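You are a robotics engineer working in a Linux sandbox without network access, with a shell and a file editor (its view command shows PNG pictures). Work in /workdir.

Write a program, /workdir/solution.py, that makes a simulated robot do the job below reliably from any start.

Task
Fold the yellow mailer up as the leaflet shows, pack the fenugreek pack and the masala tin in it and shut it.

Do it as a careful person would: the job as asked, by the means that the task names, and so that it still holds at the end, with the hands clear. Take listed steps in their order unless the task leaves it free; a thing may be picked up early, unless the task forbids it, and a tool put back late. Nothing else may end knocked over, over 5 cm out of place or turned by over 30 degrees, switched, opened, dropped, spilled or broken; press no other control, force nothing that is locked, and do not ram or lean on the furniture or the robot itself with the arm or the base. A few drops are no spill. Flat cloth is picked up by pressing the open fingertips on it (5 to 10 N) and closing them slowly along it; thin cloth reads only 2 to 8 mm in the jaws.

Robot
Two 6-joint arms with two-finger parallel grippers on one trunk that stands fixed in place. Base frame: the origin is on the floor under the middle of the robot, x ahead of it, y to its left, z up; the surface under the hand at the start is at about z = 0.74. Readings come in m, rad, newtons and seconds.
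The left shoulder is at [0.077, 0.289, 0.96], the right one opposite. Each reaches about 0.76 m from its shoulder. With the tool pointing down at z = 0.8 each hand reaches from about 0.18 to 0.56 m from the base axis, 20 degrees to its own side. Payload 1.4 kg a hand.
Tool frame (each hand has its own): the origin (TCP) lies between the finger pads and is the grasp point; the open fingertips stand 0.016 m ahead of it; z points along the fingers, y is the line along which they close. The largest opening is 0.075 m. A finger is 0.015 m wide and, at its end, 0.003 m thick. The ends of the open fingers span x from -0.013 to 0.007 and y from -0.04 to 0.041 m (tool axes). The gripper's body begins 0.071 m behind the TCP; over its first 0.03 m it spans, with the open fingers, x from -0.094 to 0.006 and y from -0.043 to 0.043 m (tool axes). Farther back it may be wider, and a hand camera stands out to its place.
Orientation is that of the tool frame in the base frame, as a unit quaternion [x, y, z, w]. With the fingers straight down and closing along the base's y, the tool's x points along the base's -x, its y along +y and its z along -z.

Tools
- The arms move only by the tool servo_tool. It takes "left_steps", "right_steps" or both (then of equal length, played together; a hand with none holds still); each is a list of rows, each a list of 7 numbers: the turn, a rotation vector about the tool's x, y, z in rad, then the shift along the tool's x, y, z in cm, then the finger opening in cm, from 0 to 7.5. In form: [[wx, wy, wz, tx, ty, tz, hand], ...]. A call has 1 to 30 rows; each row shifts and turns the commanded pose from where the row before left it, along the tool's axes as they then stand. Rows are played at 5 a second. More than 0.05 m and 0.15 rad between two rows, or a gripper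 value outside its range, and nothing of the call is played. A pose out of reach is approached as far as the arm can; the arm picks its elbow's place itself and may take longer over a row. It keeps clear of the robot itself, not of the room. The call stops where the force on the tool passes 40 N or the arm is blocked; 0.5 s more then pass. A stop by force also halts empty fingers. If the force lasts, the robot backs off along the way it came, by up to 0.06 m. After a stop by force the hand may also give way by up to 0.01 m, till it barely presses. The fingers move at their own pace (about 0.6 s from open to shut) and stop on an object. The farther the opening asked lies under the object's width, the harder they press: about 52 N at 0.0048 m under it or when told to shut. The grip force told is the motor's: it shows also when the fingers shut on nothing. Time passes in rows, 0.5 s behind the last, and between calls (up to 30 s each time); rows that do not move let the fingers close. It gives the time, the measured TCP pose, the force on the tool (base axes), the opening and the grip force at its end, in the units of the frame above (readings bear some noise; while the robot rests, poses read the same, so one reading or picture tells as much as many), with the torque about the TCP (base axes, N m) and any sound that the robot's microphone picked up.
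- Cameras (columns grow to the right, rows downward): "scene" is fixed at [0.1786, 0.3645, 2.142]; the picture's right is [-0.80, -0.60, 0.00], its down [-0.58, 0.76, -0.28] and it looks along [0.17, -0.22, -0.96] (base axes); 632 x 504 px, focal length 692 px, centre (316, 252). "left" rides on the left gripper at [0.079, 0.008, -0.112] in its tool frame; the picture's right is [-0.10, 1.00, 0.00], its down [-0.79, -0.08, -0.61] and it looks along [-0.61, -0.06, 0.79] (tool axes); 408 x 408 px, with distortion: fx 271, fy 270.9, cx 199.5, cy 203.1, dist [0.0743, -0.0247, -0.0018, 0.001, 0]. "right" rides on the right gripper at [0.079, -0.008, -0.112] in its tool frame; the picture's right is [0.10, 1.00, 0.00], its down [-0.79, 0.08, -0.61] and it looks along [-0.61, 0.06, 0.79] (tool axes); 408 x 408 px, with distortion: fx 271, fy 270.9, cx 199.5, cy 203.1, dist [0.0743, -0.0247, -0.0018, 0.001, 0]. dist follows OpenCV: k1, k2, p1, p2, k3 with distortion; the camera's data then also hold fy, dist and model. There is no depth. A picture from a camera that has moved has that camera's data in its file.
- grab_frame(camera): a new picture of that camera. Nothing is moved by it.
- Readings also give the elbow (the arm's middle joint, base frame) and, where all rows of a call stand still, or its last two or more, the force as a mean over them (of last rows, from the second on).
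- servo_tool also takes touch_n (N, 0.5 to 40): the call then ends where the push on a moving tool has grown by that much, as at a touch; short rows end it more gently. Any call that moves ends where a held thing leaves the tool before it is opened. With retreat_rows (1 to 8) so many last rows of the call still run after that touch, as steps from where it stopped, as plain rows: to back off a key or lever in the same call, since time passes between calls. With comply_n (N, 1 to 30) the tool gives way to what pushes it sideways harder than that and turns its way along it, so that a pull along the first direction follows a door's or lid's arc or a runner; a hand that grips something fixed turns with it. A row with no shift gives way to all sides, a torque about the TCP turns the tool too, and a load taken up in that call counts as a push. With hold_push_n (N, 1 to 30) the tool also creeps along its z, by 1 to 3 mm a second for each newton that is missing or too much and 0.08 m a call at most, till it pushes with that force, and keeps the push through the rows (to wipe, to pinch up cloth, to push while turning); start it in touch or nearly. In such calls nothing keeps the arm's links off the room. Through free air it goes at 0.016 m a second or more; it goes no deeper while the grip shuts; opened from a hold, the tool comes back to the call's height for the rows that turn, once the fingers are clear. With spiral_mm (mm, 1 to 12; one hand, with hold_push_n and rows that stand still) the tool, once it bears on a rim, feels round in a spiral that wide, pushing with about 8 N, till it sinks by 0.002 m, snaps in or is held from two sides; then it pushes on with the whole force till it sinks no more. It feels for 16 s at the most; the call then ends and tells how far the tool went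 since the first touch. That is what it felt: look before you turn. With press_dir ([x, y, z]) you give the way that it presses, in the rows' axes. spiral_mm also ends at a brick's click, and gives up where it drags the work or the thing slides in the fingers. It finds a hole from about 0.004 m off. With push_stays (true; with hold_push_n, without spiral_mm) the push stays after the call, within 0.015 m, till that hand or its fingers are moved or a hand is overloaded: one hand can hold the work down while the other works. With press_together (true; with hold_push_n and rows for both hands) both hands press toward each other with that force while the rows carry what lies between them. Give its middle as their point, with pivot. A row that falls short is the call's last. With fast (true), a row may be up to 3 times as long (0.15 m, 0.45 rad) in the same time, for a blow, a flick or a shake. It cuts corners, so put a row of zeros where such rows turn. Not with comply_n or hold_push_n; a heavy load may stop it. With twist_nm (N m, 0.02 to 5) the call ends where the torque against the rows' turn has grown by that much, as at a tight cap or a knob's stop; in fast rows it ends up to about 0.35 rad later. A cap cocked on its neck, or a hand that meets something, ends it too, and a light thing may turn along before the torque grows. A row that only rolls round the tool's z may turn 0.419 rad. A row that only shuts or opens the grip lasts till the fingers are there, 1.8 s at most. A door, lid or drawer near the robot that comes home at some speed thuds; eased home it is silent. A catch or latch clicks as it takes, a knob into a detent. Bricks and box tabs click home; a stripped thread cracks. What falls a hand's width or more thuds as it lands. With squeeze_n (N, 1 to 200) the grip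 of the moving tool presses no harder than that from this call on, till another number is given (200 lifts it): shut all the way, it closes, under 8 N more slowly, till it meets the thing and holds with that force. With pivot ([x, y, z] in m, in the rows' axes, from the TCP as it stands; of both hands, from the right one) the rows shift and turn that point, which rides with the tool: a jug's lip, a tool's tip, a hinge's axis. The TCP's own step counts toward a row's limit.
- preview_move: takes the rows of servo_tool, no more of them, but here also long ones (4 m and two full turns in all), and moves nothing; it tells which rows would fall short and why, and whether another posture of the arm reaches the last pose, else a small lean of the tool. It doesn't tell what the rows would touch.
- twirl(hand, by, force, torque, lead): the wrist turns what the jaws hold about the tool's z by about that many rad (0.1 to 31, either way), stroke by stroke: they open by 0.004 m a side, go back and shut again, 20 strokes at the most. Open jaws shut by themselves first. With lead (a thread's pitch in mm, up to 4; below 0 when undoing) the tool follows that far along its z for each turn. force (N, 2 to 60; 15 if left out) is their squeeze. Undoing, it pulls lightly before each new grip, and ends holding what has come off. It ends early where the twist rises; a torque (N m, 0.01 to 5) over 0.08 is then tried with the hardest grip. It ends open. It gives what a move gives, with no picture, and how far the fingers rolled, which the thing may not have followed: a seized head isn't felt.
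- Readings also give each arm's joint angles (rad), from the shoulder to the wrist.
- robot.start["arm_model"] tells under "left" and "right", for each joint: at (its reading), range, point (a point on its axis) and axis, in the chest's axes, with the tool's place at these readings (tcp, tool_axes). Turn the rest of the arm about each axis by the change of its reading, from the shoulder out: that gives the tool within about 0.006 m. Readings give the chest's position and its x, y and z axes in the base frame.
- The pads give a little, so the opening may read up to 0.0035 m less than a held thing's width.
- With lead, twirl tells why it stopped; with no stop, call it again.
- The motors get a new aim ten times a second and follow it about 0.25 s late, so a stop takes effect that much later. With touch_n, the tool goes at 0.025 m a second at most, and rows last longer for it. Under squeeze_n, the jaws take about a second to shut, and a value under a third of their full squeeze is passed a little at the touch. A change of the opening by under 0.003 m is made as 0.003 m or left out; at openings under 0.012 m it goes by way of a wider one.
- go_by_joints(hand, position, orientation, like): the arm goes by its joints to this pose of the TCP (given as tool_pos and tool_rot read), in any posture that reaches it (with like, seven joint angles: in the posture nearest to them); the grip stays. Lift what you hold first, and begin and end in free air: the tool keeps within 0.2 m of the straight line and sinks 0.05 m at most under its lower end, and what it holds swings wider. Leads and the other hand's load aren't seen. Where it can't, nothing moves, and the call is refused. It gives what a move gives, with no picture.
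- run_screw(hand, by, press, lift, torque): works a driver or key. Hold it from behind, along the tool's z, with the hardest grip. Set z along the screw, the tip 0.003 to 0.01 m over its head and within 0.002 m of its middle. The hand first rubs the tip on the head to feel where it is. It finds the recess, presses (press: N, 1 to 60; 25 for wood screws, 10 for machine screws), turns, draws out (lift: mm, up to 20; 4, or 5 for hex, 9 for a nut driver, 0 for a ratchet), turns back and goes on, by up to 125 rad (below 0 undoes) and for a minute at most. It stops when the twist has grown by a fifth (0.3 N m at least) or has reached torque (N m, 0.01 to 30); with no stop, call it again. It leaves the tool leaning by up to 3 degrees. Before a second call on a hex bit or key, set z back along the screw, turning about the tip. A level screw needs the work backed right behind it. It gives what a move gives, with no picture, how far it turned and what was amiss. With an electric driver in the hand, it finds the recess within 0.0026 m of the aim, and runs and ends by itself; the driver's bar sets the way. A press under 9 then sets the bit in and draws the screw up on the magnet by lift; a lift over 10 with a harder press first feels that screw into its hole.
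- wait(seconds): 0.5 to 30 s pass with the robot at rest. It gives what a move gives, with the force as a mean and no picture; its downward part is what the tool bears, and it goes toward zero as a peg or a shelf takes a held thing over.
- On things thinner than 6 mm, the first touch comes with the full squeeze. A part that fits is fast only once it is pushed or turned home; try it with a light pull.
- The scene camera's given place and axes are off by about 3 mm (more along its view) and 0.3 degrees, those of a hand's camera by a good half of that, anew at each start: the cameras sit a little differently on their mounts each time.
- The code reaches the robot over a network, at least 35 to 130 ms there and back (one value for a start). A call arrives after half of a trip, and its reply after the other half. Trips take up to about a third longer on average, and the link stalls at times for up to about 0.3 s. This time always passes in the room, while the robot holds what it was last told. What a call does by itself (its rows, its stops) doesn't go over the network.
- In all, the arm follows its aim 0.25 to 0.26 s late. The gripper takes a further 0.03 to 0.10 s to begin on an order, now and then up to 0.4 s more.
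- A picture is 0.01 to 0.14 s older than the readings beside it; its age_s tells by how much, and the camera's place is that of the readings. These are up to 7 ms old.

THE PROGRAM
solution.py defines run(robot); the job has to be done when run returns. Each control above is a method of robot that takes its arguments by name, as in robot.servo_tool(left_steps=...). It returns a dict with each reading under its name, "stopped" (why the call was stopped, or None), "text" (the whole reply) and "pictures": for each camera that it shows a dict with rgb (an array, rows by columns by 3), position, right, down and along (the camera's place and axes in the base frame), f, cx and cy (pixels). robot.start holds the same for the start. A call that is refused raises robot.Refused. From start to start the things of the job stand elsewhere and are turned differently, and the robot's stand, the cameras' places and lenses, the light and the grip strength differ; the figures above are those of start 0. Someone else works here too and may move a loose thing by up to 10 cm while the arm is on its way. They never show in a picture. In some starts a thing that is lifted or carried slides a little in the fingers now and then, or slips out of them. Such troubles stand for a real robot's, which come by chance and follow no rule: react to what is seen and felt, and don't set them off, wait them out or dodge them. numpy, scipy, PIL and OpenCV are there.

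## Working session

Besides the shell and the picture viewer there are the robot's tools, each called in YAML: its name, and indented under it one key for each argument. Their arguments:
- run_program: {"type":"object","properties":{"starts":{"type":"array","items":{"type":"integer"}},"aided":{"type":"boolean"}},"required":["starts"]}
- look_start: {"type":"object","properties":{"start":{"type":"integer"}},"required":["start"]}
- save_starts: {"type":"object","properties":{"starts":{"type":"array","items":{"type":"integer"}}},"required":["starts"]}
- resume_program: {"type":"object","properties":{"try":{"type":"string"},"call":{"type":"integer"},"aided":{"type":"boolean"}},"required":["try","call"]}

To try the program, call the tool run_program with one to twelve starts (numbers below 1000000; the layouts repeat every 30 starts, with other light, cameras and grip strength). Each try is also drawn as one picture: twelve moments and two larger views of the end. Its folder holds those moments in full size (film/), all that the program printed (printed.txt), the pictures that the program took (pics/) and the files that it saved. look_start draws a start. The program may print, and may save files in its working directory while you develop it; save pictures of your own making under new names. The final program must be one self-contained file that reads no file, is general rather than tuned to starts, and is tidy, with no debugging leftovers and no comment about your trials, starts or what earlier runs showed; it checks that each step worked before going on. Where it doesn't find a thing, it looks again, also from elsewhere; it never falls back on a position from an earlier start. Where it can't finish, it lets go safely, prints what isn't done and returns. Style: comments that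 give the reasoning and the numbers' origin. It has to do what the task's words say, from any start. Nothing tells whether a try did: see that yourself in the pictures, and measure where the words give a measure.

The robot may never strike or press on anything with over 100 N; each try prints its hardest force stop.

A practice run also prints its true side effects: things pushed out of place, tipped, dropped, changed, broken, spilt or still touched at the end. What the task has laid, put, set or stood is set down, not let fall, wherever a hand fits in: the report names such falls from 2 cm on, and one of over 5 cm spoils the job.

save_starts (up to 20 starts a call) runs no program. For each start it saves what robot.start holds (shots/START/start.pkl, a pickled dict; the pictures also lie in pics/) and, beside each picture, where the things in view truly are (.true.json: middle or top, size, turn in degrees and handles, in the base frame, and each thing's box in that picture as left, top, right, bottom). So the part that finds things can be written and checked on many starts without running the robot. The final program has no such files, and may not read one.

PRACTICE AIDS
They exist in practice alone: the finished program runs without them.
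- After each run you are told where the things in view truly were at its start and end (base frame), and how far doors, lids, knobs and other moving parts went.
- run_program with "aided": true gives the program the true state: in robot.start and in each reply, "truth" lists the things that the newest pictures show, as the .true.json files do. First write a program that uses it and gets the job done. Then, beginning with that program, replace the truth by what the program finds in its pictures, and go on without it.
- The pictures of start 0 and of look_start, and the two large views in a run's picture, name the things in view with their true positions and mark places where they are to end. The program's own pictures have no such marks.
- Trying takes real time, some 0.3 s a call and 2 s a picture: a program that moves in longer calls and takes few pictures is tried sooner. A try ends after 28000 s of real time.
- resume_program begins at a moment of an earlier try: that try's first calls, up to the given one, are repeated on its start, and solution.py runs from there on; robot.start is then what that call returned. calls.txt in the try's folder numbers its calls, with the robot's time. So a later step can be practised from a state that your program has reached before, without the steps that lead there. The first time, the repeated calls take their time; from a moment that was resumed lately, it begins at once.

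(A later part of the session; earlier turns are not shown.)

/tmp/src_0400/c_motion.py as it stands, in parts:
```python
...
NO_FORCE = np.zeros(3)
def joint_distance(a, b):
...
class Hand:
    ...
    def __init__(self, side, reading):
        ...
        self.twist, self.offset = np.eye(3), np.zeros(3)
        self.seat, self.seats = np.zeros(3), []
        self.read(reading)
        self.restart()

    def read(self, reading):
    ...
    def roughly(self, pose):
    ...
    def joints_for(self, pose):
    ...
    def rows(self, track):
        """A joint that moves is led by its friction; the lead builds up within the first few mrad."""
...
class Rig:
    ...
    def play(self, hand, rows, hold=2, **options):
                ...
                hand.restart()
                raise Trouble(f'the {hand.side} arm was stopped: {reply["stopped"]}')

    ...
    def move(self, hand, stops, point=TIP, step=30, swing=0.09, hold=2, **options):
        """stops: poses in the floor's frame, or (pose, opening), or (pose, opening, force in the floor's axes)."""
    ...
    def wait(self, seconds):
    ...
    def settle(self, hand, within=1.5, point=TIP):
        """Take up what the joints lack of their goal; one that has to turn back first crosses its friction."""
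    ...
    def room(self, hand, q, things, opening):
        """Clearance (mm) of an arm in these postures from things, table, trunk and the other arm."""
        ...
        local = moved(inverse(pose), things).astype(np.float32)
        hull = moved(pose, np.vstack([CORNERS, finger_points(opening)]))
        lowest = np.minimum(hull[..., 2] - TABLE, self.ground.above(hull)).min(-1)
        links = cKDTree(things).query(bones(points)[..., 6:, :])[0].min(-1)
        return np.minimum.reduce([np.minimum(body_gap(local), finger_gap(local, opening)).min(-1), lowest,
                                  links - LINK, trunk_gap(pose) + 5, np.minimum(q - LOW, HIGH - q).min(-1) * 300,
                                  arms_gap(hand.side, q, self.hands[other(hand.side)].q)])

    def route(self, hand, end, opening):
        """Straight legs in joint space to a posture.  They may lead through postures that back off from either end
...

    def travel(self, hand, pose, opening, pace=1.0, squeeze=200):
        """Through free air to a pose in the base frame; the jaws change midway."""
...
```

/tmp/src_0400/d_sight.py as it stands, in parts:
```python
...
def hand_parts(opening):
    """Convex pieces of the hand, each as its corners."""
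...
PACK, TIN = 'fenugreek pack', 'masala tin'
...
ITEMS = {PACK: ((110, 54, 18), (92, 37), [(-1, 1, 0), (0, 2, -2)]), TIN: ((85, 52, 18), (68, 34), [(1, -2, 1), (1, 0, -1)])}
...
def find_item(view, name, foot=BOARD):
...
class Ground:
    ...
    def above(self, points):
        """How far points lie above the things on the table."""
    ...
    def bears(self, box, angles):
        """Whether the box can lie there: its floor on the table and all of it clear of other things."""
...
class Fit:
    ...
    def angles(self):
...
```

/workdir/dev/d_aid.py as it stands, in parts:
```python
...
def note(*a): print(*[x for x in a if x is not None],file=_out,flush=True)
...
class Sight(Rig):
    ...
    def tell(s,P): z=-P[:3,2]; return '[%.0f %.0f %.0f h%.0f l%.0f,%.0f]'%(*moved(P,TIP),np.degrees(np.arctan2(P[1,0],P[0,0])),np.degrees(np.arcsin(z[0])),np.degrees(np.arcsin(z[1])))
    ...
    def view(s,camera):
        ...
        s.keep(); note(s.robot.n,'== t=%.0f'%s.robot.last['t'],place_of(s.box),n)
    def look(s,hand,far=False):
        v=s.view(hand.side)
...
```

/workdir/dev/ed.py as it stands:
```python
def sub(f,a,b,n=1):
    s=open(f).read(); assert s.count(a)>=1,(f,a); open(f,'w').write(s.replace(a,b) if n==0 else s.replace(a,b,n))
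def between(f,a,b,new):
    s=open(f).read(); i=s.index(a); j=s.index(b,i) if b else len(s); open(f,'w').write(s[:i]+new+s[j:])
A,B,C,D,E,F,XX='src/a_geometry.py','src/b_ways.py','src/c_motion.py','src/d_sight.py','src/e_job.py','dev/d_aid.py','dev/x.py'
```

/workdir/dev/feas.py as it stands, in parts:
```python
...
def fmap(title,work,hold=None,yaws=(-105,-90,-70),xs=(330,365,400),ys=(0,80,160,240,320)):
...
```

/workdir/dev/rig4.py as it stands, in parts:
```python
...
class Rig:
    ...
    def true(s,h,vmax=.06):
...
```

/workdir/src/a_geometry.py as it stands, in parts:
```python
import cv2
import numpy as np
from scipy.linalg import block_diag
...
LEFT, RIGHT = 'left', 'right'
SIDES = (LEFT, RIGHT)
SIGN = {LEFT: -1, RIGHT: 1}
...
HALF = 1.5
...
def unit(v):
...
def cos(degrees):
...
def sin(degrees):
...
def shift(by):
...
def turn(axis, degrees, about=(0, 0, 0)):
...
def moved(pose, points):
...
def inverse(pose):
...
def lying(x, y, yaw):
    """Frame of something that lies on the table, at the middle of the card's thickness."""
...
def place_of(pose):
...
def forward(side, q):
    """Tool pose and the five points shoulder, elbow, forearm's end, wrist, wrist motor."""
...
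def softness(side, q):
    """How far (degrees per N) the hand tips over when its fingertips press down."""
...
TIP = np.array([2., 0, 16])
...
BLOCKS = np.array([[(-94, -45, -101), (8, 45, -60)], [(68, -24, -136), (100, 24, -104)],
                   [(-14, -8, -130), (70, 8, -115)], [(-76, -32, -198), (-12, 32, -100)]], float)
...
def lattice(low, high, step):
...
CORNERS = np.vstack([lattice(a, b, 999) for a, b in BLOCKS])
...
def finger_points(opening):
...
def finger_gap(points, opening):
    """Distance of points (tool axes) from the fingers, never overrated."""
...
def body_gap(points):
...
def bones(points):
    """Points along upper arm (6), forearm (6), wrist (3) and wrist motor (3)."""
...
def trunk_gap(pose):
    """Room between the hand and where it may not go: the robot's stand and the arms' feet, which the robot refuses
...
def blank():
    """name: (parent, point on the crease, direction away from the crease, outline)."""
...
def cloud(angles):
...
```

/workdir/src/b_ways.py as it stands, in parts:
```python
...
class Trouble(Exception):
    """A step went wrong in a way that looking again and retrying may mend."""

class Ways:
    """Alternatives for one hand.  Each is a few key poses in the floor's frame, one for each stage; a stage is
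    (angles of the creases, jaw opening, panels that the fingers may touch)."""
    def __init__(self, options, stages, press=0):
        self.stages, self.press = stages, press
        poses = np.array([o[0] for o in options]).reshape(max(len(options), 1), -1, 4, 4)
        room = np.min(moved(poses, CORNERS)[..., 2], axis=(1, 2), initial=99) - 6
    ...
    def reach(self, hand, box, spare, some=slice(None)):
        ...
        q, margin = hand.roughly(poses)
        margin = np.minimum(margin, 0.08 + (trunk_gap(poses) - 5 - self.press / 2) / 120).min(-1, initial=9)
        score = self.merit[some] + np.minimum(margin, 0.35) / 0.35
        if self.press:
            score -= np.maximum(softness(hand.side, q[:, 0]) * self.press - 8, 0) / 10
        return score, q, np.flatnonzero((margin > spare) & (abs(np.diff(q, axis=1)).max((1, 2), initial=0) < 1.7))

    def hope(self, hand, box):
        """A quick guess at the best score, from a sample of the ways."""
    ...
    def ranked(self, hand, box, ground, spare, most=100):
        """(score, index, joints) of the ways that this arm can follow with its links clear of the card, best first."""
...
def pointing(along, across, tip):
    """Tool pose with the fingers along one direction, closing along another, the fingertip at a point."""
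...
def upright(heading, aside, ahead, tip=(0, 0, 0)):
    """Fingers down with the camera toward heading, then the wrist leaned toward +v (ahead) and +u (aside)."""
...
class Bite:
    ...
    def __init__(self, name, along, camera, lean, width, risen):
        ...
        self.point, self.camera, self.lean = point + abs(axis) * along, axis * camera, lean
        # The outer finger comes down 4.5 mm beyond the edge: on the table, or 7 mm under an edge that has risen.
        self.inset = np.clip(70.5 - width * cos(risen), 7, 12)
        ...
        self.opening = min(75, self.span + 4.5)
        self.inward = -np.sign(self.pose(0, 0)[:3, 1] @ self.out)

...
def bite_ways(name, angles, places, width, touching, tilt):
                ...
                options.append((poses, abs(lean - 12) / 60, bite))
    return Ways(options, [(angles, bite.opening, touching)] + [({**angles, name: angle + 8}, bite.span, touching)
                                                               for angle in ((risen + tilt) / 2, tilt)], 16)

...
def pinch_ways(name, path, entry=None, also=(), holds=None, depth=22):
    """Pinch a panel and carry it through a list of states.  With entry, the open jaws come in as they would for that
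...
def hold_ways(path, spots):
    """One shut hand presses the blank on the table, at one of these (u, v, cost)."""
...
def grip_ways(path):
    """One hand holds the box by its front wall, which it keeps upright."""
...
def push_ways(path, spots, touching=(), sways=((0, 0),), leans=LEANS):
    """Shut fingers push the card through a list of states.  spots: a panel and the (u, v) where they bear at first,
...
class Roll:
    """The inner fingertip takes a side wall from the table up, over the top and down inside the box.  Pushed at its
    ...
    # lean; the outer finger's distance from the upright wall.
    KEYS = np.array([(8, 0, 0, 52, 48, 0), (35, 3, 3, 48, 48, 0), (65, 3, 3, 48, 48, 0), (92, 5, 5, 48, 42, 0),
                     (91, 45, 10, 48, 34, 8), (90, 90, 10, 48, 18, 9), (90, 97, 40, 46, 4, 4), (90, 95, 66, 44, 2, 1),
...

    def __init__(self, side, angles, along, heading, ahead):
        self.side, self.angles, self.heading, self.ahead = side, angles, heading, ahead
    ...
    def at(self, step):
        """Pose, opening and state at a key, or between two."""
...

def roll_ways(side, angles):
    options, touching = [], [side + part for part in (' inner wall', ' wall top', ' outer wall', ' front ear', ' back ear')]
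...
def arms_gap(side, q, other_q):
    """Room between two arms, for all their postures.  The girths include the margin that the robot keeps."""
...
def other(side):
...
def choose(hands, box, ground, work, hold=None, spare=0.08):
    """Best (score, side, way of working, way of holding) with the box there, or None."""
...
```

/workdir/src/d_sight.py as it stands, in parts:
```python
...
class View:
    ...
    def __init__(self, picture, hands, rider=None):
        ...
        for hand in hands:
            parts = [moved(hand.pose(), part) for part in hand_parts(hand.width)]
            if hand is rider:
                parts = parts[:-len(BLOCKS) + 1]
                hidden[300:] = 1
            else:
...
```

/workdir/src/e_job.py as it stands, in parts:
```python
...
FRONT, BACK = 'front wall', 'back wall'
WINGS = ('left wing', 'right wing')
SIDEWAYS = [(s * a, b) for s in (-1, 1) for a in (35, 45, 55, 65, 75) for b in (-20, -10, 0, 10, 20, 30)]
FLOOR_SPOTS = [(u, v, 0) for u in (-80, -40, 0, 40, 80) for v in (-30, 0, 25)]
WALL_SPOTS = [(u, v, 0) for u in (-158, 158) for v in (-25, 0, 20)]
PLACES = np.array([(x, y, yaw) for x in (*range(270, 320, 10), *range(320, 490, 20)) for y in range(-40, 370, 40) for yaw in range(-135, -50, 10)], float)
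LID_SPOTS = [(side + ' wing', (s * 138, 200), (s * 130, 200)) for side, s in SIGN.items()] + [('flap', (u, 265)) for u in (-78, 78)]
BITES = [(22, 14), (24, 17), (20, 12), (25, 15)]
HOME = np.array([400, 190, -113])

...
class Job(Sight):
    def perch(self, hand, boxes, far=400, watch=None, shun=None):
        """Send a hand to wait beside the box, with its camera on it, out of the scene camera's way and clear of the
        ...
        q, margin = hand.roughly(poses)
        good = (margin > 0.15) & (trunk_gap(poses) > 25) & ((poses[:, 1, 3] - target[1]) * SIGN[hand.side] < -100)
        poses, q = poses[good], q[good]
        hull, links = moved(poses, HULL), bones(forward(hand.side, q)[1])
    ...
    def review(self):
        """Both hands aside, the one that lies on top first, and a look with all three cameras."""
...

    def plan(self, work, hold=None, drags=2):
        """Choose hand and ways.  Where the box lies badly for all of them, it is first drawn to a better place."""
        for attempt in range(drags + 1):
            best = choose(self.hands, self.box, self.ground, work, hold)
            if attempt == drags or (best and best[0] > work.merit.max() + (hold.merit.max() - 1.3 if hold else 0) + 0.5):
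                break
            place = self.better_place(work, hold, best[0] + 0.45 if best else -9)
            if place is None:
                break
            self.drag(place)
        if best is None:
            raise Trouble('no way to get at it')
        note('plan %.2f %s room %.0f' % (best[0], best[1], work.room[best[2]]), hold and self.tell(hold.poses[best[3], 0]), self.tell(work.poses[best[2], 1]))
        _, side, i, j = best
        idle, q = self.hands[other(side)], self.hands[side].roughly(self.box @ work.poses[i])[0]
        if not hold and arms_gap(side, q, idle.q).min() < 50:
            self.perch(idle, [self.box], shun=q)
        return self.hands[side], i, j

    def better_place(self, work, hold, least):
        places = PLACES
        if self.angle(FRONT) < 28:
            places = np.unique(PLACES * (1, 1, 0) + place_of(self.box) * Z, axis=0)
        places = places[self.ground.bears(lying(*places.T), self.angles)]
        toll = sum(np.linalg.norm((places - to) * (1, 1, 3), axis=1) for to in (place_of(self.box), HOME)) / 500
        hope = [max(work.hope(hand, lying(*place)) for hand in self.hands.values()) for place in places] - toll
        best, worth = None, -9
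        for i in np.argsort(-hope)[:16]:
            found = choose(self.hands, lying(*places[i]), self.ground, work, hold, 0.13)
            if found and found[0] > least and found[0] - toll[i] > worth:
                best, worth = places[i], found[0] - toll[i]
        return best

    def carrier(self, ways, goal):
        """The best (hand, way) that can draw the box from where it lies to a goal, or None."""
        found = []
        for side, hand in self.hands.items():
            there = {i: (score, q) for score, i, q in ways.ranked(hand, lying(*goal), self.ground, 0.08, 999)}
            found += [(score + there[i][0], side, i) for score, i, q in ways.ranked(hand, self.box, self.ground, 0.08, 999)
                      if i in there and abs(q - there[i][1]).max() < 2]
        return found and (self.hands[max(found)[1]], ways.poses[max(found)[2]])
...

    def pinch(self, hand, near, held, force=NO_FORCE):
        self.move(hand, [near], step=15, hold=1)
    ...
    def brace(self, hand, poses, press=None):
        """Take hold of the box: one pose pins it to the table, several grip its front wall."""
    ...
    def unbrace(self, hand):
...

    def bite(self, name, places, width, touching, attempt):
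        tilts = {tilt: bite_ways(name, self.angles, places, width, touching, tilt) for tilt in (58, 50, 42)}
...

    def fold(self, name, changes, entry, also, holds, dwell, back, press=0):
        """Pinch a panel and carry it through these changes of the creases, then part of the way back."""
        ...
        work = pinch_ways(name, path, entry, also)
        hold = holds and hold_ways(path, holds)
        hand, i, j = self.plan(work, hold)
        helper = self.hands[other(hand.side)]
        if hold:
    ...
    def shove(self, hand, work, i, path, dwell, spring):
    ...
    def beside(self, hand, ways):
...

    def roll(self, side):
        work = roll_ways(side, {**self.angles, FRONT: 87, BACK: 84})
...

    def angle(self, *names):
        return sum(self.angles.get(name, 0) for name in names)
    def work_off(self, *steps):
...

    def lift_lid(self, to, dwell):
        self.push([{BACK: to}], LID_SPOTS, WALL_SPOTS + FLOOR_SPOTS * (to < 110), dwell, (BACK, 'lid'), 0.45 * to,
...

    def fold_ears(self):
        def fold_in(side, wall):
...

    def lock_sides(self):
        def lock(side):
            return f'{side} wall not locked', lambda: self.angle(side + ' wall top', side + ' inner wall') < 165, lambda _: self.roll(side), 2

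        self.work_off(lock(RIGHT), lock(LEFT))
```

```bash
cd /workdir; cp -r src /tmp/src_0530; cat > /tmp/e1.py <<'EOF'
exec(open('dev/ed.py').read())
# ---- ways
sub(B,'''class Ways:
''','''class Slip(Trouble):
    """The robot has felt something leave the jaws."""


class Ways:
''')
sub(B,"self.stages, self.press = stages, press\n","self.stages, self.press, self.barred = stages, press, {}\n")
sub(B,"        score = self.merit[some] + np.minimum(margin, 0.35) / 0.35\n        if self.press:\n            score -= np.maximum(softness(hand.side, q[:, 0]) * self.press - 8, 0) / 10\n",
"        score = self.merit[some] + np.minimum(margin, 0.35) / 0.35\n        if self.press:\n            score -= np.maximum(softness(hand.side, q[:, 0]) * 16 - 8, 0) / 10\n        if self.barred:\n            margin = margin - 9 * self.barred[hand.side][some]\n")
sub(B,"(trunk_gap(poses) - 5 - self.press / 2) / 120","(trunk_gap(poses) - 5 - self.press * 0.7) / 120")
sub(B,"for angle in ((risen + tilt) / 2, tilt)], 16)","for angle in ((risen + tilt) / 2, tilt)], 24)")
between(B,"        # The outer finger comes down 4.5 mm","        self.inward =",'''        # The outer finger comes down 4.5 mm beyond the edge: on the table, or well under an edge that has risen.
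        self.inset = np.clip(70.5 - width * cos(risen), 7, 12)
        run, rise = self.inset + width * cos(risen), width * sin(risen)
        self.first = np.clip(np.degrees(np.arctan2(rise - 7, run)), -2.3, 6)
        self.span = run * cos(self.first) + rise * sin(self.first)
        self.opening = 75
''')
sub(B,"return Ways(options, [(angles, bite.opening, touching)] + [({**angles, name: angle + 8}, bite.span, touching)\n                                                               for angle in ((risen + tilt) / 2, tilt)], 24)",
"return Ways(options, [(angles, bite.opening, touching)] + [({**angles, name: angle + 8}, bite.span, touching)\n                                                               for angle in ((risen + tilt) / 2, tilt)], 24)")
between(B,"    KEYS = np.array([(8,","    def __init__(self, side, angles, along",'''    KEYS = np.array([(8, 0, 0, 52, 48, 0), (35, 3, 3, 48, 48, 0), (65, 3, 3, 47, 48, 0), (92, 5, 5, 46, 42, 0),
                     (91, 45, 10, 45, 34, 8), (90, 90, 10, 45, 18, 9), (90, 104, 35, 47, 4, 4), (90, 100, 64, 50, 2, 1),
                     (90, 90, 90, 53, 0, 0)], float)

''')
between(B,"def roll_ways(","CORE = ",'''def roll_ways(side, angles, count):
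    options, touching = [], [side + part for part in (' inner wall', ' wall top', ' outer wall', ' front ear', ' back ear')]
    for along in (-24, -12, 0, 12, 24):
        for heading in (90, -90) if count > 4 else range(0, 360, 30):
            for ahead in (-35, -25, -15, -5, 5):
                roll = Roll(side, angles, along, heading, ahead)
                keys = [roll.at(i) for i in range(count)]
                outset = shift((22 * SIGN[side], 0, 0) * np.array(roll.flat)) @ keys[0][0] @ shift(-35 * Z)
                options.append(([outset] + [key[0] for key in keys], abs(along) / 60 + abs(ahead) / 100, roll))
    return Ways(options, [(angles, keys[0][1], touching)] + [(state, opening, touching) for _, opening, state in keys])


def side_grip(size, lean, roll, flip):
    """Tool pose in an item's frame, whose origin is the middle of its underside: jaws across its width, with the
    lower fingertip 3 mm above the underside."""
    return upright(180 * flip, lean, roll, (0, 0, 3 + abs(sin(roll)) * size[1] / 2))


GRIPS = [(lean, flip) for lean in (-36, -24, -12, 0, 12, 24, 36) for flip in (0, 1)]


def place_ways(angles, size, rest):
    """Lower an item into the box on to this height, its length along the box's."""
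    options = []
    for lean, flip in GRIPS:
        for v in (-8, 0):
            for yaw in (-8, 0, 8, 172, 180, 188):
                pose = shift((0, v, rest)) @ turn(Z, yaw) @ side_grip(size, lean, 0, flip)
                poses = [shift((82 - rest) * part * Z) @ pose for part in (1, 0.5, 0)]
                options.append((poses, abs(lean) / 90 + abs(sin(yaw)), GRIPS.index((lean, flip))))
    return Ways(options, [(angles, size[1] + 8, ())] * 3)


''')
# ---- motion
sub(C,"        self.seat, self.seats = np.zeros(3), []\n","        self.seat, self.seats, self.load = np.zeros(3), [], np.zeros((0, 3))\n")
sub(C,"""                raise Trouble(f'the {hand.side} arm was stopped: {reply["stopped"]}')""",
"""                why = reply['stopped'] or 'out of reach'
                raise (Slip if 'left the tool' in why else Trouble)(f'the {hand.side} arm was stopped: {why}')""")
sub(C,"        hull = moved(pose, np.vstack([CORNERS, finger_points(opening)]))\n","        hull = moved(pose, np.vstack([CORNERS, finger_points(opening), hand.load]))\n")
sub(C,"        links = cKDTree(things).query(bones(points)[..., 6:, :])[0].min(-1)\n        return np.minimum.reduce([np.minimum(body_gap(local), finger_gap(local, opening)).min(-1), lowest,\n",
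"        tree = cKDTree(things)\n        links, load = tree.query(bones(points)[..., 6:, :])[0].min(-1), tree.query(moved(pose, hand.load))[0].min(-1, initial=99)\n        return np.minimum.reduce([np.minimum(body_gap(local), finger_gap(local, opening)).min(-1), lowest, load - 5,\n")
between(C,"    def travel(",None,'''    def travel(self, hand, pose, opening, pace=1.0, squeeze=200, tries=2):
        """Through free air to a pose in the base frame; the jaws change midway."""
        hand.twist, hand.offset = np.eye(3), np.zeros(3)
        end, margin = hand.joints_for(pose)
        if margin < 0:
            raise Trouble(f'the {hand.side} arm does not reach there')
        track, start = [], hand.goal
        for via in self.route(hand, end, opening):
            poses = forward(hand.side, np.linspace(start, via, 9))[0]
            count = max(np.linalg.norm(np.diff(poses[:, :3, 3], axis=0), axis=1).sum() / 42,
                        np.linalg.norm(np.diff(poses[:, :3, :3], axis=0), axis=(1, 2)).sum() / 0.18) / pace
            track += [*np.linspace(start, via, int(count) + 2)[1:], via]
            start = via
        widths = np.interp(np.linspace(0, 1, len(track)), (0.3, 0.7), (hand.opening, opening))
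        try:
            self.play(hand, hand.rows([(q, w, np.zeros(6)) for q, w in zip(track, widths)]), 1, squeeze_n=squeeze)
        except Trouble as trouble:
            if not tries or 'out of reach' not in str(trouble):
                raise
            self.travel(hand, pose, opening, pace / 2, squeeze, tries - 1)
''')
sub(D,"            parts = [moved(hand.pose(), part) for part in hand_parts(hand.width)]\n            if hand is rider:\n                parts = parts[:-len(BLOCKS) + 1]\n",
"            parts = [moved(hand.pose(), part) for part in [hand.load] + hand_parts(hand.width)]\n            if hand is rider:\n                parts = parts[:-len(BLOCKS) + 1]\n")
# ---- job
sub(E,"BITES = [(22, 14), (24, 17), (20, 12), (25, 15)]\n","PRESS = 24\n")
sub(E,"        good = (margin > 0.15) & (trunk_gap(poses) > 25) & ((poses[:, 1, 3] - target[1]) * SIGN[hand.side] < -100)\n","        good = (margin > 0.15) & (trunk_gap(poses) > 25)\n")
sub(E,"            + np.maximum(150 - near, 0) / 25 + joint_distance(q, hand.goal) / 600 \\\n","            + np.maximum(150 - near, 0) / 25 + joint_distance(q, hand.goal) / 600 \\\n            + np.maximum((poses[:, 1, 3] - target[1]) * SIGN[hand.side] + 100, 0) / 10 \\\n")
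between(E,"    def plan(","    def pinch(",'''    def plan(self, work, hold=None, drags=2):
        """Choose hand and ways.  Where the box lies badly for all of them, it is first drawn to a better place."""
        for attempt in range(drags + 1):
            best = choose(self.hands, self.box, self.ground, work, hold)
            if attempt == drags or (best and best[0] > work.merit.max() + (hold.merit.max() - 1.3 if hold else 0) + 0.5):
                break
            haul = self.better_place(work, hold, best[0] + 0.45 if best else -9)
            if haul is None:
                break
            self.drag(*haul)
        if best is None:
            raise Trouble('no way to get at it')
        note('plan %.2f %s room %.0f' % (best[0], best[1], work.room[best[2]]), hold and self.tell(hold.poses[best[3], 0]), self.tell(work.poses[best[2], 1]))
        _, side, i, j = best
        idle, q = self.hands[other(side)], self.hands[side].roughly(self.box @ work.poses[i])[0]
        if not hold and arms_gap(side, q, idle.q).min() < 50:
            self.perch(idle, [self.box], shun=q)
        return self.hands[side], i, j

    def better_place(self, work, hold, least):
        """(goal, hand, poses) of a haul to where the ways score better, or towards there; or None."""
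        standing, start = self.angle(FRONT) >= 36, place_of(self.box)
        held = {**self.angles, FRONT: max(self.angle(FRONT), 80)}
        ways = pinch_ways(FRONT, [self.angles, held], held) if standing else \\
            hold_ways([self.angles] * 2, [(0, 0, 0), (-50, 0, 0.2), (50, 0, 0.2)])
        here = {side: ways.ranked(hand, self.box, self.ground, 0.08, 999) for side, hand in self.hands.items()}
        # A fingertip pressed on the floor cannot turn the blank.
        places = PLACES if standing else np.unique(PLACES * (1, 1, 0) + start * Z, axis=0)
        places = places[self.ground.bears(lying(*places.T), self.angles)]
        toll = sum(np.linalg.norm((places - to) * (1, 1, 3), axis=1) for to in (start, HOME)) / 500
        hope = [max(work.hope(hand, lying(*place)) for hand in self.hands.values()) for place in places] - toll
        best, worth = None, -9
        for i in np.argsort(-hope)[:20]:
            found = choose(self.hands, lying(*places[i]), self.ground, work, hold, 0.13)
            for share in (1, 0.7, 0.4) if found and found[0] > least else ():
                goal, value = start + (places[i] - start) * share, found[0] - toll[i] - 3 * (1 - share)
                if value > worth and abs(goal - start).max() > 8 and (carrier := self.carrier(ways, here, goal)):
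                    best, worth = (goal, *carrier), value
        return best

    def carrier(self, ways, here, goal):
        """The best (hand, poses) that can draw the box from where it lies to a goal, or None."""
        found, heading = [], unit(moved(inverse(self.box), lying(*goal)[:3, 3]))
        for side, hand in self.hands.items() if self.ground.bears(lying(*goal), self.angles) else ():
            there = {i: (score, q) for score, i, q in ways.ranked(hand, lying(*goal), self.ground, 0.08, 999)}
            # A pressed finger that points the way it goes digs in.
            found += [(score + there[i][0] - ways.press / 4 * max(ways.poses[i, 0, :3, 2] @ heading, 0), side, i)
                      for score, i, q in here[side] if i in there and abs(q - there[i][1]).max() < 2]
        return found and (self.hands[max(found)[1]], ways.poses[max(found)[2]])

    def drag(self, goal, hand, poses):
        """Draw the box over the table: by a wall that stands up, else by a fingertip pressed on its floor."""
        note('drag', place_of(self.box), goal)
        ends, pinned = np.array([self.box, lying(*goal)]), len(poses) == 1
        self.perch(self.hands[other(hand.side)], ends, shun=hand.roughly(ends @ poses[-1])[0])
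        self.brace(hand, poses, 12 if pinned else 0)
        steps = [inverse(self.box) @ lying(*p) for p in np.linspace(place_of(self.box), goal, 4)]
        force = 7 * unit(steps[-1][:3, 3]) - 12 * Z if pinned else NO_FORCE
        self.move(hand, [(step @ poses[-1], 0, force) for step in steps], step=16, swing=0.06)
        self.box = lying(*goal)
        self.unbrace(hand)
        self.review()

''')
between(E,"    def bite(","    def fold(",'''    def engage(self, hand, bite):
        """Open jaws get a hold on flat card only while the outer finger is low enough to meet the edge and the inner
        one bears most of the press, which is so over some 2 degrees of tilt.  So they try, tilting up in steps."""
        tilts = bite.first + np.arange(-2.5, 6, 1.3)
        point = TIP + Y * bite.inward * bite.span / (4 if bite.first < 0 else 2)
        down = bite.pose(tilts[0], 4)
        self.move(hand, [bite.pose(tilts[0], 11)], step=20)
        self.settle(hand)
        self.move(hand, [down, (down, None, -3 * Z)], point, hold=1)
        self.move(hand, [(down, None, -PRESS * part * Z) for part in (0.5, 1)], point, hold=0)
        tried = []
        for tilt in tilts:
            if tried:
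                self.move(hand, [(bite.pose(tilt, 4), 75, -PRESS * Z)], point, hold=1)
            self.move(hand, [(bite.pose(tilt, 4), bite.span - 8, -PRESS * Z)], point, hold=3, squeeze_n=12)
            tried.append(hand.width)
            if hand.width > bite.span - 5.5:
                note(' engaged', np.array(tried), 'span %.1f' % bite.span)
                return tilt
        raise Trouble('the jaws found no edge %s' % np.array(tried))

    def lever(self, hand, bite, first, most, span):
        """The higher the panel comes, the harder it presses the inner finger down, and the harder the jaws may shut.
        Where the crease starts to give it goes slowly, since it resists the more the faster it is bent."""
        inner, widths = TIP + Y * bite.inward * span / 2, []
        for more, squeeze, swing in ((5, 14, 0.03), (13, 17, 0.03), (34, 20, 0.022), (90, 20, 0.045)):
            self.move(hand, [(bite.pose(min(first + more, most), 4, span), 44, -PRESS * Z)], inner, swing=swing, hold=0, squeeze_n=squeeze)
            widths.append(hand.width)
            if hand.width < 47:
                raise Trouble('the edge slipped %s' % np.array(widths))
        note(' levered', most, np.array(widths))
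        self.move(hand, [(bite.pose(most, 4, span), hand.width + 7, -10 * Z)], inner, hold=3)
        return inner

    def bite(self, name, places, width, touching, twice):
        tilts = {tilt: bite_ways(name, self.angles, places, width, touching, tilt) for tilt in (58, 50, 42)}
        self.plan(tilts[42])
        most = next((tilt for tilt in (58, 50) if (choose(self.hands, self.box, self.ground, tilts[tilt]) or [-9])[0] > 0.9), 42)
        hand, i, _ = self.plan(tilts[most], drags=0)
        bite = tilts[most].details[i]
        self.travel(hand, self.box @ bite.pose(bite.first, 28), bite.opening)
        self.look(hand)
        span = bite.span
        inner = self.lever(hand, bite, self.engage(hand, bite), most, span)
        if twice and bite.first < 0:
            # The edge stays some 25 mm up, so that a second stroke takes it that much deeper and further.
            self.move(hand, [(bite.pose(tilt, 4), 75, -10 * Z) for tilt in (most - 12, 8)], inner)
            span = width * cos(25) + 5
            self.move(hand, [(bite.pose(8, 4, span + 6), 44, -PRESS * Z)], inner, hold=4, squeeze_n=12)
            inner = self.lever(hand, bite, 8, most, span)
        self.move(hand, [bite.pose(most, 4, span), bite.pose(most - 5, 6, span) @ shift(-14 * Z),
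                         (bite.pose(0.6 * most, 45, span + 4), 75), bite.pose(10, 85)], inner)
        self.review()

''')
sub(E,"        hold = holds and hold_ways(path, holds)\n        hand, i, j = self.plan(work, hold)\n        helper","        hold = holds and holds(path)\n        hand, i, j = self.plan(work, hold)\n        helper")
between(E,"    def roll(self","    def angle(",'''    def raise_side(self, side):
        """The box is lifted by its front wall, so that a fingertip gets under the flat side wall and can push it up."""
        work = roll_ways(side, {**self.angles, FRONT: 87}, 4)
        hold = grip_ways([self.angles] + [stage[0] for stage in work.stages[2:]])
        hand, i, j = self.plan(work, hold)
        holder, roll, grip = self.hands[other(hand.side)], work.details[i], hold.poses[j, 2]
        self.brace(holder, hold.poses[j])
        self.angles[FRONT] = 87
        self.travel(hand, self.box @ work.poses[i, 0], 0)
        self.look(hand)
        if roll.flat:
            self.move(holder, [shift(34 * Z) @ grip], step=8, hold=0)
            self.move(hand, [work.poses[i, 0] @ shift(35 * Z)], step=15, hold=1)
            self.settle(hand)
            self.move(hand, [work.poses[i, 1]], step=10)
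            self.move(holder, [grip, (grip, None, -10 * Z)], step=6, hold=0)
        self.move(hand, [roll.at(step)[:2] for step in np.linspace(0, 3, 13)], step=14)
        self.wait(4)
        back = [roll.at(step)[0] for step in np.linspace(3, 1, 5)]
        self.move(hand, back + [back[-1] @ shift(-45 * Z)], hold=0)
        self.unbrace(holder)
        self.review()

    def roll(self, side):
        work = roll_ways(side, {**self.angles, FRONT: 87, BACK: 84}, len(Roll.KEYS))
        hold = grip_ways([self.angles] + [stage[0] for stage in work.stages[2:]])
        hand, i, j = self.plan(work, hold)
        holder, roll = self.hands[other(hand.side)], work.details[i]
        self.brace(holder, hold.poses[j])
        self.angles[FRONT] = 87
        if self.angle(BACK) < 82:
            path = [dict(self.angles), {**self.angles, BACK: 104}]
            nudges = push_ways(path, LID_SPOTS, (BACK, 'lid'), leans=SIDEWAYS)
            self.shove(hand, nudges, self.beside(hand, nudges), path, 5, 20)
            self.angles[BACK] = 84
        self.travel(hand, self.box @ work.poses[i, 0], 0)
        self.look(hand)
        last = len(roll.keys) - 1
        self.move(hand, [roll.at(step)[:2] for step in np.arange(0, 3.1, 0.25)], step=12, hold=0, squeeze_n=200)
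        for key in range(3, last):
            with suppress(Slip):
                self.move(hand, [roll.at(key + part)[:2] for part in (0.25, 0.5, 0.75, 1)], step=12, hold=1, squeeze_n=30)
        end = roll.at(last)[0]
        with suppress(Slip):
            self.move(hand, [(end, 0)], hold=6, squeeze_n=30)
            self.move(hand, [(end, 0, -12 * Z)], hold=3, squeeze_n=45)
        self.move(hand, [(end, hand.width + 20)] * 4 + [end @ shift(-75 * Z)], hold=0, squeeze_n=200)
        self.unbrace(holder)
        self.review()

    def picks(self, hand, item, size):
        """For each grip, the tool pose with the least roll that takes the item where it lies, or None."""
        found, card = [], moved(self.box, cloud(self.angles))
        for lean, flip in GRIPS:
            poses = np.array([item @ side_grip(size, lean, roll, flip) for roll in (0, 5, -5, 10, -10)])
            stops = np.stack([poses, shift(60 * Z) @ poses], 1)
            good = (hand.roughly(stops)[1].min(1) > 0.12) & (trunk_gap(stops).min(1) > 15) \\
                & (self.ground.above(moved(poses, CORNERS)).min(1) > 0) & (body_gap(moved(inverse(poses), card)).min(1) > 12)
            found.append(poses[good.argmax()] if good.any() else None)
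        return found

    def pack(self, name, rest):
        size = ITEMS[name][0]
        work, item = place_ways(self.angles, size, rest), self.find(name)
        work.barred = {side: np.array([pose is None for pose in self.picks(hand, item, size)])[work.details]
                       for side, hand in self.hands.items()}
        hand, i, _ = self.plan(work)
        for _ in range(4):
            pose = self.picks(hand, item, size)[work.details[i]]
            if pose is None:
                raise Trouble(f'the {name} is out of reach')
            self.travel(hand, shift(60 * Z) @ pose, 75)
            item, before = self.find(name, hand, item), item
            if np.linalg.norm(item[:3, 3] - before[:3, 3]) < 25:
                break
        pose = inverse(self.box) @ item @ inverse(before) @ pose
        self.move(hand, [shift(25 * Z) @ pose], step=20)
        self.settle(hand)
        self.move(hand, [pose], step=10)
        self.move(hand, [(pose, size[1] - 10)], hold=6, squeeze_n=9)
        note(' holds %.1f' % hand.width)
        hand.load = moved(inverse(side_grip(size, GRIPS[work.details[i]][0], 0, GRIPS[work.details[i]][1])),
                          lattice((-size[0] / 2, -size[1] / 2, 0), (size[0] / 2, size[1] / 2, size[2]), 20))
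        try:
            self.move(hand, [shift(60 * Z) @ pose], step=15, squeeze_n=9)
            if abs(hand.width - size[1]) > 6:
                raise Trouble(f'the {name} is not in the jaws')
            self.travel(hand, self.box @ work.poses[i, 0], size[1] - 10, 0.6, 9)
            self.look(hand)
            self.move(hand, [work.poses[i, 0]], squeeze_n=9)
            self.settle(hand)
            down = work.poses[i, 2]
            self.move(hand, [shift(8 * Z) @ down], step=12, hold=1, squeeze_n=9)
            self.move(hand, [down, (down, None, -3 * Z)], step=4, squeeze_n=9)
        finally:
            hand.load = hand.load[:0]
        self.move(hand, [(down, size[1] + 8)] * 3 + [work.poses[i, 0]], hold=0, squeeze_n=200)
        self.review()

''')
between(E,"    def lift_lid(","    def fold_ears(",'''    def lift_lid(self, to, bend, holds, dwell):
        """The lid's own crease gives elastically under the push, by bend in the end."""
        self.push([{BACK: (self.angle(BACK) + to) / 2, 'lid': 0.7 * bend}, {BACK: to, 'lid': bend}], LID_SPOTS, holds, dwell,
                  (BACK, 'lid'), 0.45 * to, [(0, 0), (0, -20), (0, -40)], SIDEWAYS)

    def raise_walls(self):
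        angle = self.angle
        self.work_off(
            ('back wall not lifted', lambda: angle(BACK) < 15,
             lambda _: self.bite(BACK, (-113, 113), 59.5, (BACK, 'lid', 'left back ear', 'right back ear', *WINGS), False), 8),
            ('lid not lifted', lambda: 15 <= angle(BACK) < 38, lambda _: self.lift_lid(95, 8, FLOOR_SPOTS, 1), 3))
        self.work_off(
            ('front wall not lifted', lambda: angle(FRONT) < 36, lambda _: self.bite(FRONT, (-60, -35, 35, 60), 63, (FRONT,), True), 10),
            ('front wall not up', lambda: 36 <= angle(FRONT) < 76, lambda attempt: self.fold(
                FRONT, [{FRONT: 140 + 2 * attempt}], {FRONT: max(80, angle(FRONT))}, (), None, 15, 0.1, 8), 3))
        self.work_off(('back wall not up', lambda: angle(BACK) < 81, lambda attempt: self.lift_lid(145 + 2 * attempt, 17, WALL_SPOTS, 20), 3))

''')
between(E,"    def lock_sides(",None,'''    def lock_sides(self):
        def lift(side):
            return f'{side} wall not lifted', lambda: self.angle(side + ' outer wall') < 25, lambda _: self.raise_side(side), 3

        def lock(side):
            return f'{side} wall not locked', lambda: self.angle(side + ' wall top', side + ' inner wall') < 165, lambda _: self.roll(side), 2

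        self.work_off(lift(RIGHT), lift(LEFT))
        self.work_off(lock(RIGHT), lock(LEFT))

    def fill(self):
        self.work_off((PACK + ' not packed', lambda: not self.packed(PACK), lambda _: self.pack(PACK, HALF), 3))
        self.work_off((TIN + ' not packed', lambda: not self.packed(TIN), lambda _: self.pack(TIN, HALF + 18), 3))
''')
sub(A,"import cv2\n","from contextlib import suppress\n\nimport cv2\n")
sub(F,"    def look(s,hand,far=False):",'''    def truly(s,name):
        t=s.robot.things[name]; return shift(np.array(t['centre'])*1000-9*Z)@turn(Z,t['yaw'])
    def find(s,name,hand=None,near=None):
        v=s.view(hand.side if hand else 'scene'); T=s.truly(name)
        if hand and v is not None:
            sc,p=find_item(v,name); M=shift((p[0],p[1],T[2,3]))@turn(Z,p[2]); d=place_of(inverse(T)@M); note(' item seen %.2f'%sc,d)
            if np.hypot(*d[:2])<30: return M@turn(Z,180*(abs(d[2])>90))
        return T
    def packed(s,name):
        if getattr(s,'dry',0): return name in s.angles
        p=moved(inverse(s.box),s.truly(name)[:3,3]); return abs(p[0])<90 and abs(p[1])<60
    def look(s,hand,far=False):''')
EOF
python3 /tmp/e1.py; python3 - <<'EOF'
import json
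t=json.load(open('/workdir/shots/19/pics/000_scene.true.json'))
for x in t['things']: print(json.dumps(x)[:420])
EOF
cat util.py | head -20
```

```text
{"name": "yellow mailer", "centre": [0.354, 0.083, 0.741], "size": [0.206, 0.123, 0.003], "yaw": -92.0, "tilt": 0, "foot_top_z": [0.74, 0.743], "box": [266, 274, 347, 390]}
{"name": "fenugreek pack", "centre": [0.507, -0.314, 0.758], "size": [0.11, 0.054, 0.018], "yaw": -88.0, "tilt": 0, "foot_top_z": [0.749, 0.767], "box": [313, 126, 352, 174]}
{"name": "yellow mailer inside", "top": [0.358, 0.083, 0.743], "size": [0.162, 0.096], "yaw": -92.0}
{"name": "masala tin", "centre": [0.413, -0.318, 0.758], "size": [0.085, 0.052, 0.018], "yaw": -88.0, "tilt": 0, "foot_top_z": [0.749, 0.767], "box": [353, 144, 385, 183]}
{"name": "yellow mailer front wall", "centre": [0.261, 0.086, 0.741], "moves": "turns", "axis": [0.03, 1.0, 0.0], "pivot": [0.293, 0.085, 0.741], "now": 0.0, "shut_open": [90.0, 0.0], "box": [321, 332, 380, 404]}
{"name": "yellow mailer right front ear", "centre": [0.258, -0.042, 0.741], "handles": [[0.262, -0.064, 0.741]], "moves": "turns", "axis": [-1.0, 0.03, 0.0], "pivot": [0.257, -0.014, 0.741], "now": -0.0, "shut_open": [90.0, 0.0]}
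{"name": "yellow mailer right outer wall", "centre": [0.35, -0.052, 0.741], "moves": "turns", "axis": [-1.0, 0.03, 0.0], "pivot": [0.351, -0.02, 0.741], "now": 0.0, "shut_open": [90.0, 0.0], "box": [314, 250, 332, 277]}
{"name": "yellow mailer left front ear", "centre": [0.266, 0.213, 0.741], "handles": [[0.271, 0.235, 0.741]], "moves": "turns", "axis": [1.0, -0.03, 0.0], "pivot": [0.263, 0.186, 0.741], "now": -0.0, "shut_open": [90.0, 0.0], "box": [310, 390, 349, 427]}
{"name": "yellow mailer right inner wall", "centre": [0.348, -0.121, 0.741], "handles": [[0.347, -0.144, 0.741]], "moves": "turns", "axis": [-1.0, 0.03, 0.0], "pivot": [0.349, -0.09, 0.741], "now": 0.0, "shut_open": [90.0, 0.0]}
{"name": "yellow mailer right wall top", "centre": [0.349, -0.087, 0.741], "moves": "turns", "axis": [-1.0, 0.03, 0.0], "pivot": [0.349, -0.083, 0.741], "now": 0.0, "shut_open": [90.0, 0.0]}
{"name": "yellow mailer left outer wall", "centre": [0.358, 0.218, 0.741], "moves": "turns", "axis": [1.0, -0.03, 0.0], "pivot": [0.357, 0.186, 0.741], "now": 0.0, "shut_open": [90.0, 0.0], "box": [250, 361, 321, 421]}
{"name": "yellow mailer back wall", "centre": [0.447, 0.08, 0.741], "moves": "turns", "axis": [-0.03, -1.0, 0.0], "pivot": [0.415, 0.081, 0.741], "now": -0.0, "shut_open": [90.0, 0.0], "box": [240, 263, 313, 359]}
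{"name": "bamboo board", "centre": [0.46, -0.316, 0.744], "size": [0.14, 0.19, 0.009], "yaw": -88.0, "tilt": 0, "foot_top_z": [0.74, 0.749], "box": [304, 124, 393, 197]}
{"name": "yellow mailer right back ear", "centre": [0.442, -0.047, 0.741], "handles": [[0.437, -0.069, 0.741]], "moves": "turns", "axis": [-1.0, 0.03, 0.0], "pivot": [0.445, -0.02, 0.741], "now": 0.0, "shut_open": [90.0, 0.0], "box": [289, 245, 323, 275]}
{"name": "yellow mailer left wall top", "centre": [0.359, 0.253, 0.741], "moves": "turns", "axis": [1.0, -0.03, 0.0], "pivot": [0.359, 0.249, 0.741], "now": 0.0, "shut_open": [90.0, 0.0], "box": [250, 391, 304, 423]}
{"name": "yellow mailer left back ear", "centre": [0.45, 0.208, 0.741], "handles": [[0.446, 0.23, 0.741]], "moves": "turns", "axis": [1.0, -0.03, 0.0], "pivot": [0.451, 0.18, 0.741], "now": 0.0, "shut_open": [90.0, 0.0], "box": [233, 345, 266, 383]}
import json,pickle,cv2,numpy as np
def load(s):
    st=pickle.load(open(f'/workdir/shots/{s}/start.pkl','rb'))
    tr={}
    for c in ['left','right','scene']:
        for t in json.load(open(f'/workdir/shots/{s}/pics/000_{c}.true.json'))['things']: tr[t['name']]=t
    return st,tr
def project(cam,P):
    P=np.asarray(P,float); d=P-np.array(cam['position'])
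    x=d@np.array(cam['right']); y=d@np.array(cam['down']); z=d@np.array(cam['along'])
    x=x/z;y=y/z
    if cam.get('dist') is not None:
        k1,k2,p1,p2,k3=cam['dist']; r2=x*x+y*y
        g=1+k1*r2+k2*r2*r2+k3*r2**3
        x,y=x*g+2*p1*x*y+p2*(r2+2*x*x), y*g+p1*(r2+2*y*y)+2*p2*x*y
    return np.stack([cam['f']*x+cam['cx'],cam.get('fy',cam['f'])*y+cam['cy']],-1)
def boxframe(tr):
    a=np.array(tr['yellow mailer left inner wall']['pivot'])-np.array(tr['yellow mailer right inner wall']['pivot']) if 'yellow mailer left inner wall' in tr and 'yellow mailer right inner wall' in tr else None
    yaw=np.radians(tr['yellow mailer']['yaw']) if a is None else np.arctan2(-a[1],-a[0])
    c=np.array(tr['yellow mailer']['centre'])
```

```bash
cd /workdir; cat > dev/f1.py <<'EOF'
exec(open('/workdir/dev/feas.py').read().split("if __name__")[0]); exec('def why'+open('/workdir/dev/feas.py').read().split('def why')[1])
FW,BW='front wall','back wall'
K=dict(yaws=(-125,-105,-85,-65),xs=(300,350,400,450,500),ys=(-40,40,140,240,340))
print(K)
S={FW:87,BW:88,**{s+p:90 for s in SIDES for p in(' front ear',' back ear',' outer wall',' wall top',' inner wall')}}
def side_ways(side,path):
    s=SIGN[side]
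    holds=[(pointing(np.array([-s*cos(l),sin(l),0]),a,(s*144,v,3.35)),abs(l)/90) for l in(-15,0,15,30,45) for v in(-35,-15,5) for a in(Z,-Z)]
    return pinch_ways(side+' outer wall',path,None,[side+p for p in(' wall top',' inner wall',' front ear',' back ear')],holds)
for side in SIDES:
  for b in (135,148):
    n=side+' wing'; path=[S,{**S,n:b/2},{**S,n:b,'flap':-25}]
    w=pinch_ways(n,path); fmap('%s pinch %d'%(n,b),w,**K)
    fmap('   +FW',w,grip_ways(path),**K); fmap('   +side',w,side_ways(other(side),path),**K)
  s=SIGN[side]
  for b in (150,):
    path=[S,{**S,n:b*.25,'lid':8},{**S,n:b*.5,'lid':3},{**S,n:b*.75,'lid':-4},{**S,n:b,'lid':-9}]
    w=push_ways(path,[(n,(s*132,185),(s*130,185))],(),[(0,0),(-30*s,-25),(-50*s,-20),(-30*s,-45),(-60*s,-45)]); fmap('%s push %d'%(n,b),w,**K)
    fmap('   +FW',w,grip_ways(path),**K)
W={**S,'left wing':85,'right wing':85}
for S2,t in((S,'flat wings'),(W,'wings in')):
  for b in (95,108):
    path=[S2,{**S2,'flap':b}]; w=pinch_ways('flap',path); fmap('%s flap %d'%(t,b),w,**K); fmap('   +FW',w,grip_ways(path),**K)
  path=[{**S2,'flap':58},{**S2,'flap':85,'lid':8},{**S2,'flap':120},{**S2,'flap':158,'lid':-15}]
  w=push_ways(path,[('flap',(u,284)) for u in(-40,0,40)],(),[(0,0),(0,-25),(0,-45)]); fmap('%s flap push'%t,w,**K); fmap('   +FW',w,grip_ways(path),**K)
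EOF
time python3 dev/f1.py
```

```text
{'yaws': (-125, -105, -85, -65), 'xs': (300, 350, 400, 450, 500), 'ys': (-40, 40, 140, 240, 340)}
left wing pinch 135    n=27/None room 14 .....  LL...  lLL..  ..... | .....  Ll...  LLL..  ..LL. | .....  .....  lLL..  ..LL. | .....  .....  .Ll..  ..LL. | .....  .....  .L...  ..LL. 0.0s
   +FW                 n=27/100 room 14 .....  .....  .....  ..... | .....  .....  .....  ..... | .....  .....  .....  ..... | .....  .....  .....  ..... | .....  .....  .....  ..... 0.0s
   +side               n=27/9 room 14 .....  .....  .....  ..... | .....  .....  .....  ..... | .....  .....  .....  ..... | .....  .....  .....  ..... | .....  .....  .....  ..... 0.0s
left wing pinch 148    n=21/None room 9 .....  ll...  ..l..  ..... | .....  ll...  .ll..  ...l. | .....  .....  .ll..  ...l. | .....  .....  .....  ...l. | .....  .....  .....  ...l. 0.0s
   +FW                 n=21/100 room 9 .....  .....  .....  ..... | .....  .....  .....  ..... | .....  .....  .....  ..... | .....  .....  .....  ..... | .....  .....  .....  ..... 0.0s
   +side               n=21/9 room 9 .....  .....  .....  ..... | .....  .....  .....  ..... | .....  .....  .....  ..... | .....  .....  .....  ..... | .....  .....  .....  ..... 0.0s
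left wing push 150     n=390/None room 17 lllll  LLLll  LLLLl  llLLL | lllll  LLlll  LLLLl  LLLLL | lllll  LLlll  LLLll  LLLLL | lllll  lllll  LLLll  LLLLl | .lll.  lllll  LLLll  LLLLl 0.0s
   +FW                 n=390/100 room 17 .....  .....  lllll  lllll | lll..  lLlll  LLLll  llLLl | llll.  Lllll  LLLll  lLLL. | llll.  lllll  LLLl.  lLLL. | .lll.  llll.  LLLl.  llL.. 0.1s
right wing pinch 135   n=27/None room 14 .....  .....  RR...  .RR.. | ....L  R....  RR...  ..... | ...lL  R....  RR...  ..... | ...lL  R....  .R...  ..... | ....L  r....  .....  ..... 0.0s
   +FW                 n=27/100 room 14 .....  .....  .....  ..... | .....  .....  .....  ..... | .....  .....  .....  ..... | .....  .....  .....  ..... | .....  .....  .....  ..... 0.0s
   +side               n=27/9 room 14 .....  .....  .....  ..... | .....  .....  .....  ..... | .....  .....  .....  ..... | .....  .....  .....  ..... | .....  .....  .....  ..... 0.0s
right wing pinch 148   n=21/None room 9 .....  .....  r....  .r... | ....l  .....  r....  ..... | ....l  .....  r....  ..... | ....l  .....  .....  ..... | ....l  .....  .....  ..... 0.0s
   +FW                 n=21/100 room 9 .....  .....  .....  ..... | .....  .....  .....  ..... | .....  .....  .....  ..... | .....  .....  .....  ..... | .....  .....  .....  ..... 0.0s
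   +side               n=21/9 room 9 .....  .....  .....  ..... | .....  .....  .....  ..... | .....  .....  .....  ..... | .....  .....  .....  ..... | .....  .....  .....  ..... 0.0s
right wing push 150    n=390/None room 17 rrrlL  RrrrL  RRRRR  RRRrl | rrrlL  RRRRL  RRRRR  rRRrl | RRRLL  RRRRL  RRRRl  rrrll | RRRLL  RRRRL  RRRrl  rrrll | RRRLL  RRRRl  rrrrl  rr..l 0.0s
   +FW                 n=390/100 room 17 rrrrr  rrrrr  .....  ..... | rrrrr  RRrrr  RRRrr  rrrr. | rrrrr  RRrrr  RRRrr  rrrr. | rrrrr  RRrrr  rRRrr  rrr.. | rrrr.  RRrr.  rrrr.  rr... 0.2s
flat wings flap 95     n=160/None room 20 .....  ....R  ...RR  ..RRR | .RRRR  .RrRR  ..rRR  L..R. | RRRRR  .rRRR  ..RRR  LL... | RRRRR  .rRRR  LRRR.  L.... | RRRRR  RRRRR  LLR..  LL... 0.0s
   +FW                 n=160/100 room 20 .....  ....R  .....  ..... | ...RR  ...RR  ..rRR  ...r. | ...RR  ..rRR  ..RRR  ..... | ..rRR  ..RRR  lRRR.  l.... | .rRRR  rRRRR  LLR..  l.... 0.0s
flat wings flap 108    n=158/None room 20 .....  ....R  ...RR  ...Rr | .....  ....R  ...RR  ...R. | ...RR  ...RR  ..RRR  ..... | ...RR  ..rRR  ..RR.  ..... | ..rRR  .rRRR  L.R..  ..... 0.0s
   +FW                 n=158/100 room 20 .....  ....r  .....  ..... | .....  ....R  ...RR  ...r. | ...RR  ...RR  ..rRR  ..... | ...RR  ..rRR  ..RR.  ..... | ..rRR  .rRRR  L.R..  ..... 0.0s
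flat wings flap push   n=3013/None room 16 RRLLL  RLLLL  LLLLL  LLLLL | RRLLL  RLLLL  RLLLL  RLLLL | RLLLL  RLLLL  RLLLL  RLLLL | LLLLL  LLLLL  RLLLL  RRLLL | RLLLL  RLLLL  RLLLL  RLLLL 0.2s
   +FW                 n=3013/100 room 16 RRRRR  RRRrr  Lllll  LLLlL | RrRRR  RRRRR  RLRLL  LLLLL | RRRRr  LRRRL  RLRLl  RLLL. | LRRR.  RRRrl  RLRR.  RLLL. | RrRR.  RRLr.  LLRL.  LLL.. 0.4s
wings in flap 95       n=160/None room 20 .....  ....R  ...rR  ..rrr | .RRrr  lR.rR  ..rrR  L..r. | RRRRR  ..RRR  ..rRR  Ll... | RRRRR  .rRRR  lrrR.  L.... | RRRRR  rrrRR  llr..  Ll.l. 0.0s
   +FW                 n=160/100 room 20 .....  ....r  .....  ..r.. | ...rr  l..rR  ..rrR  ...r. | ...rR  ..rrR  ..rRR  ..... | ..rRR  ..rRR  lrrR.  l.... | .rrRR  rrrRR  llr..  l.... 0.0s
wings in flap 108      n=94/None room 20 .....  .....  .....  ..... | .....  .....  .....  ..... | .....  .....  .....  ..... | .....  .....  .....  ..... | ..r..  .....  .....  ..... 0.0s
   +FW                 n=94/100 room 20 .....  .....  .....  ..... | .....  .....  .....  ..... | .....  .....  .....  ..... | .....  .....  .....  ..... | .....  .....  .....  ..... 0.0s
wings in flap push     n=2641/None room 16 RRLLL  RLLLL  LLLLL  LLLLL | RRLLL  RLLLL  RLLLL  RLLLL | RLLLL  RLLLL  RLLLL  RLLLL | LLLLL  LLLLL  RLLLL  RRLLL | RLLLL  RLLLL  RLLLL  RLLLL 0.1s
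   +FW                 n=2641/100 room 16 RRRRr  RRRrr  Lllll  LLLll | RrRRR  RRRrl  RLRrL  LLLLl | RRRRr  LRRrL  RLRLl  LLLL. | RRRl.  RRRrl  RLRr.  LLLL. | Rrrr.  RRrl.  LLRL.  LLL.. 0.3s
real	2m33.325s
user	2m20.874s
sys	0m11.682s
```

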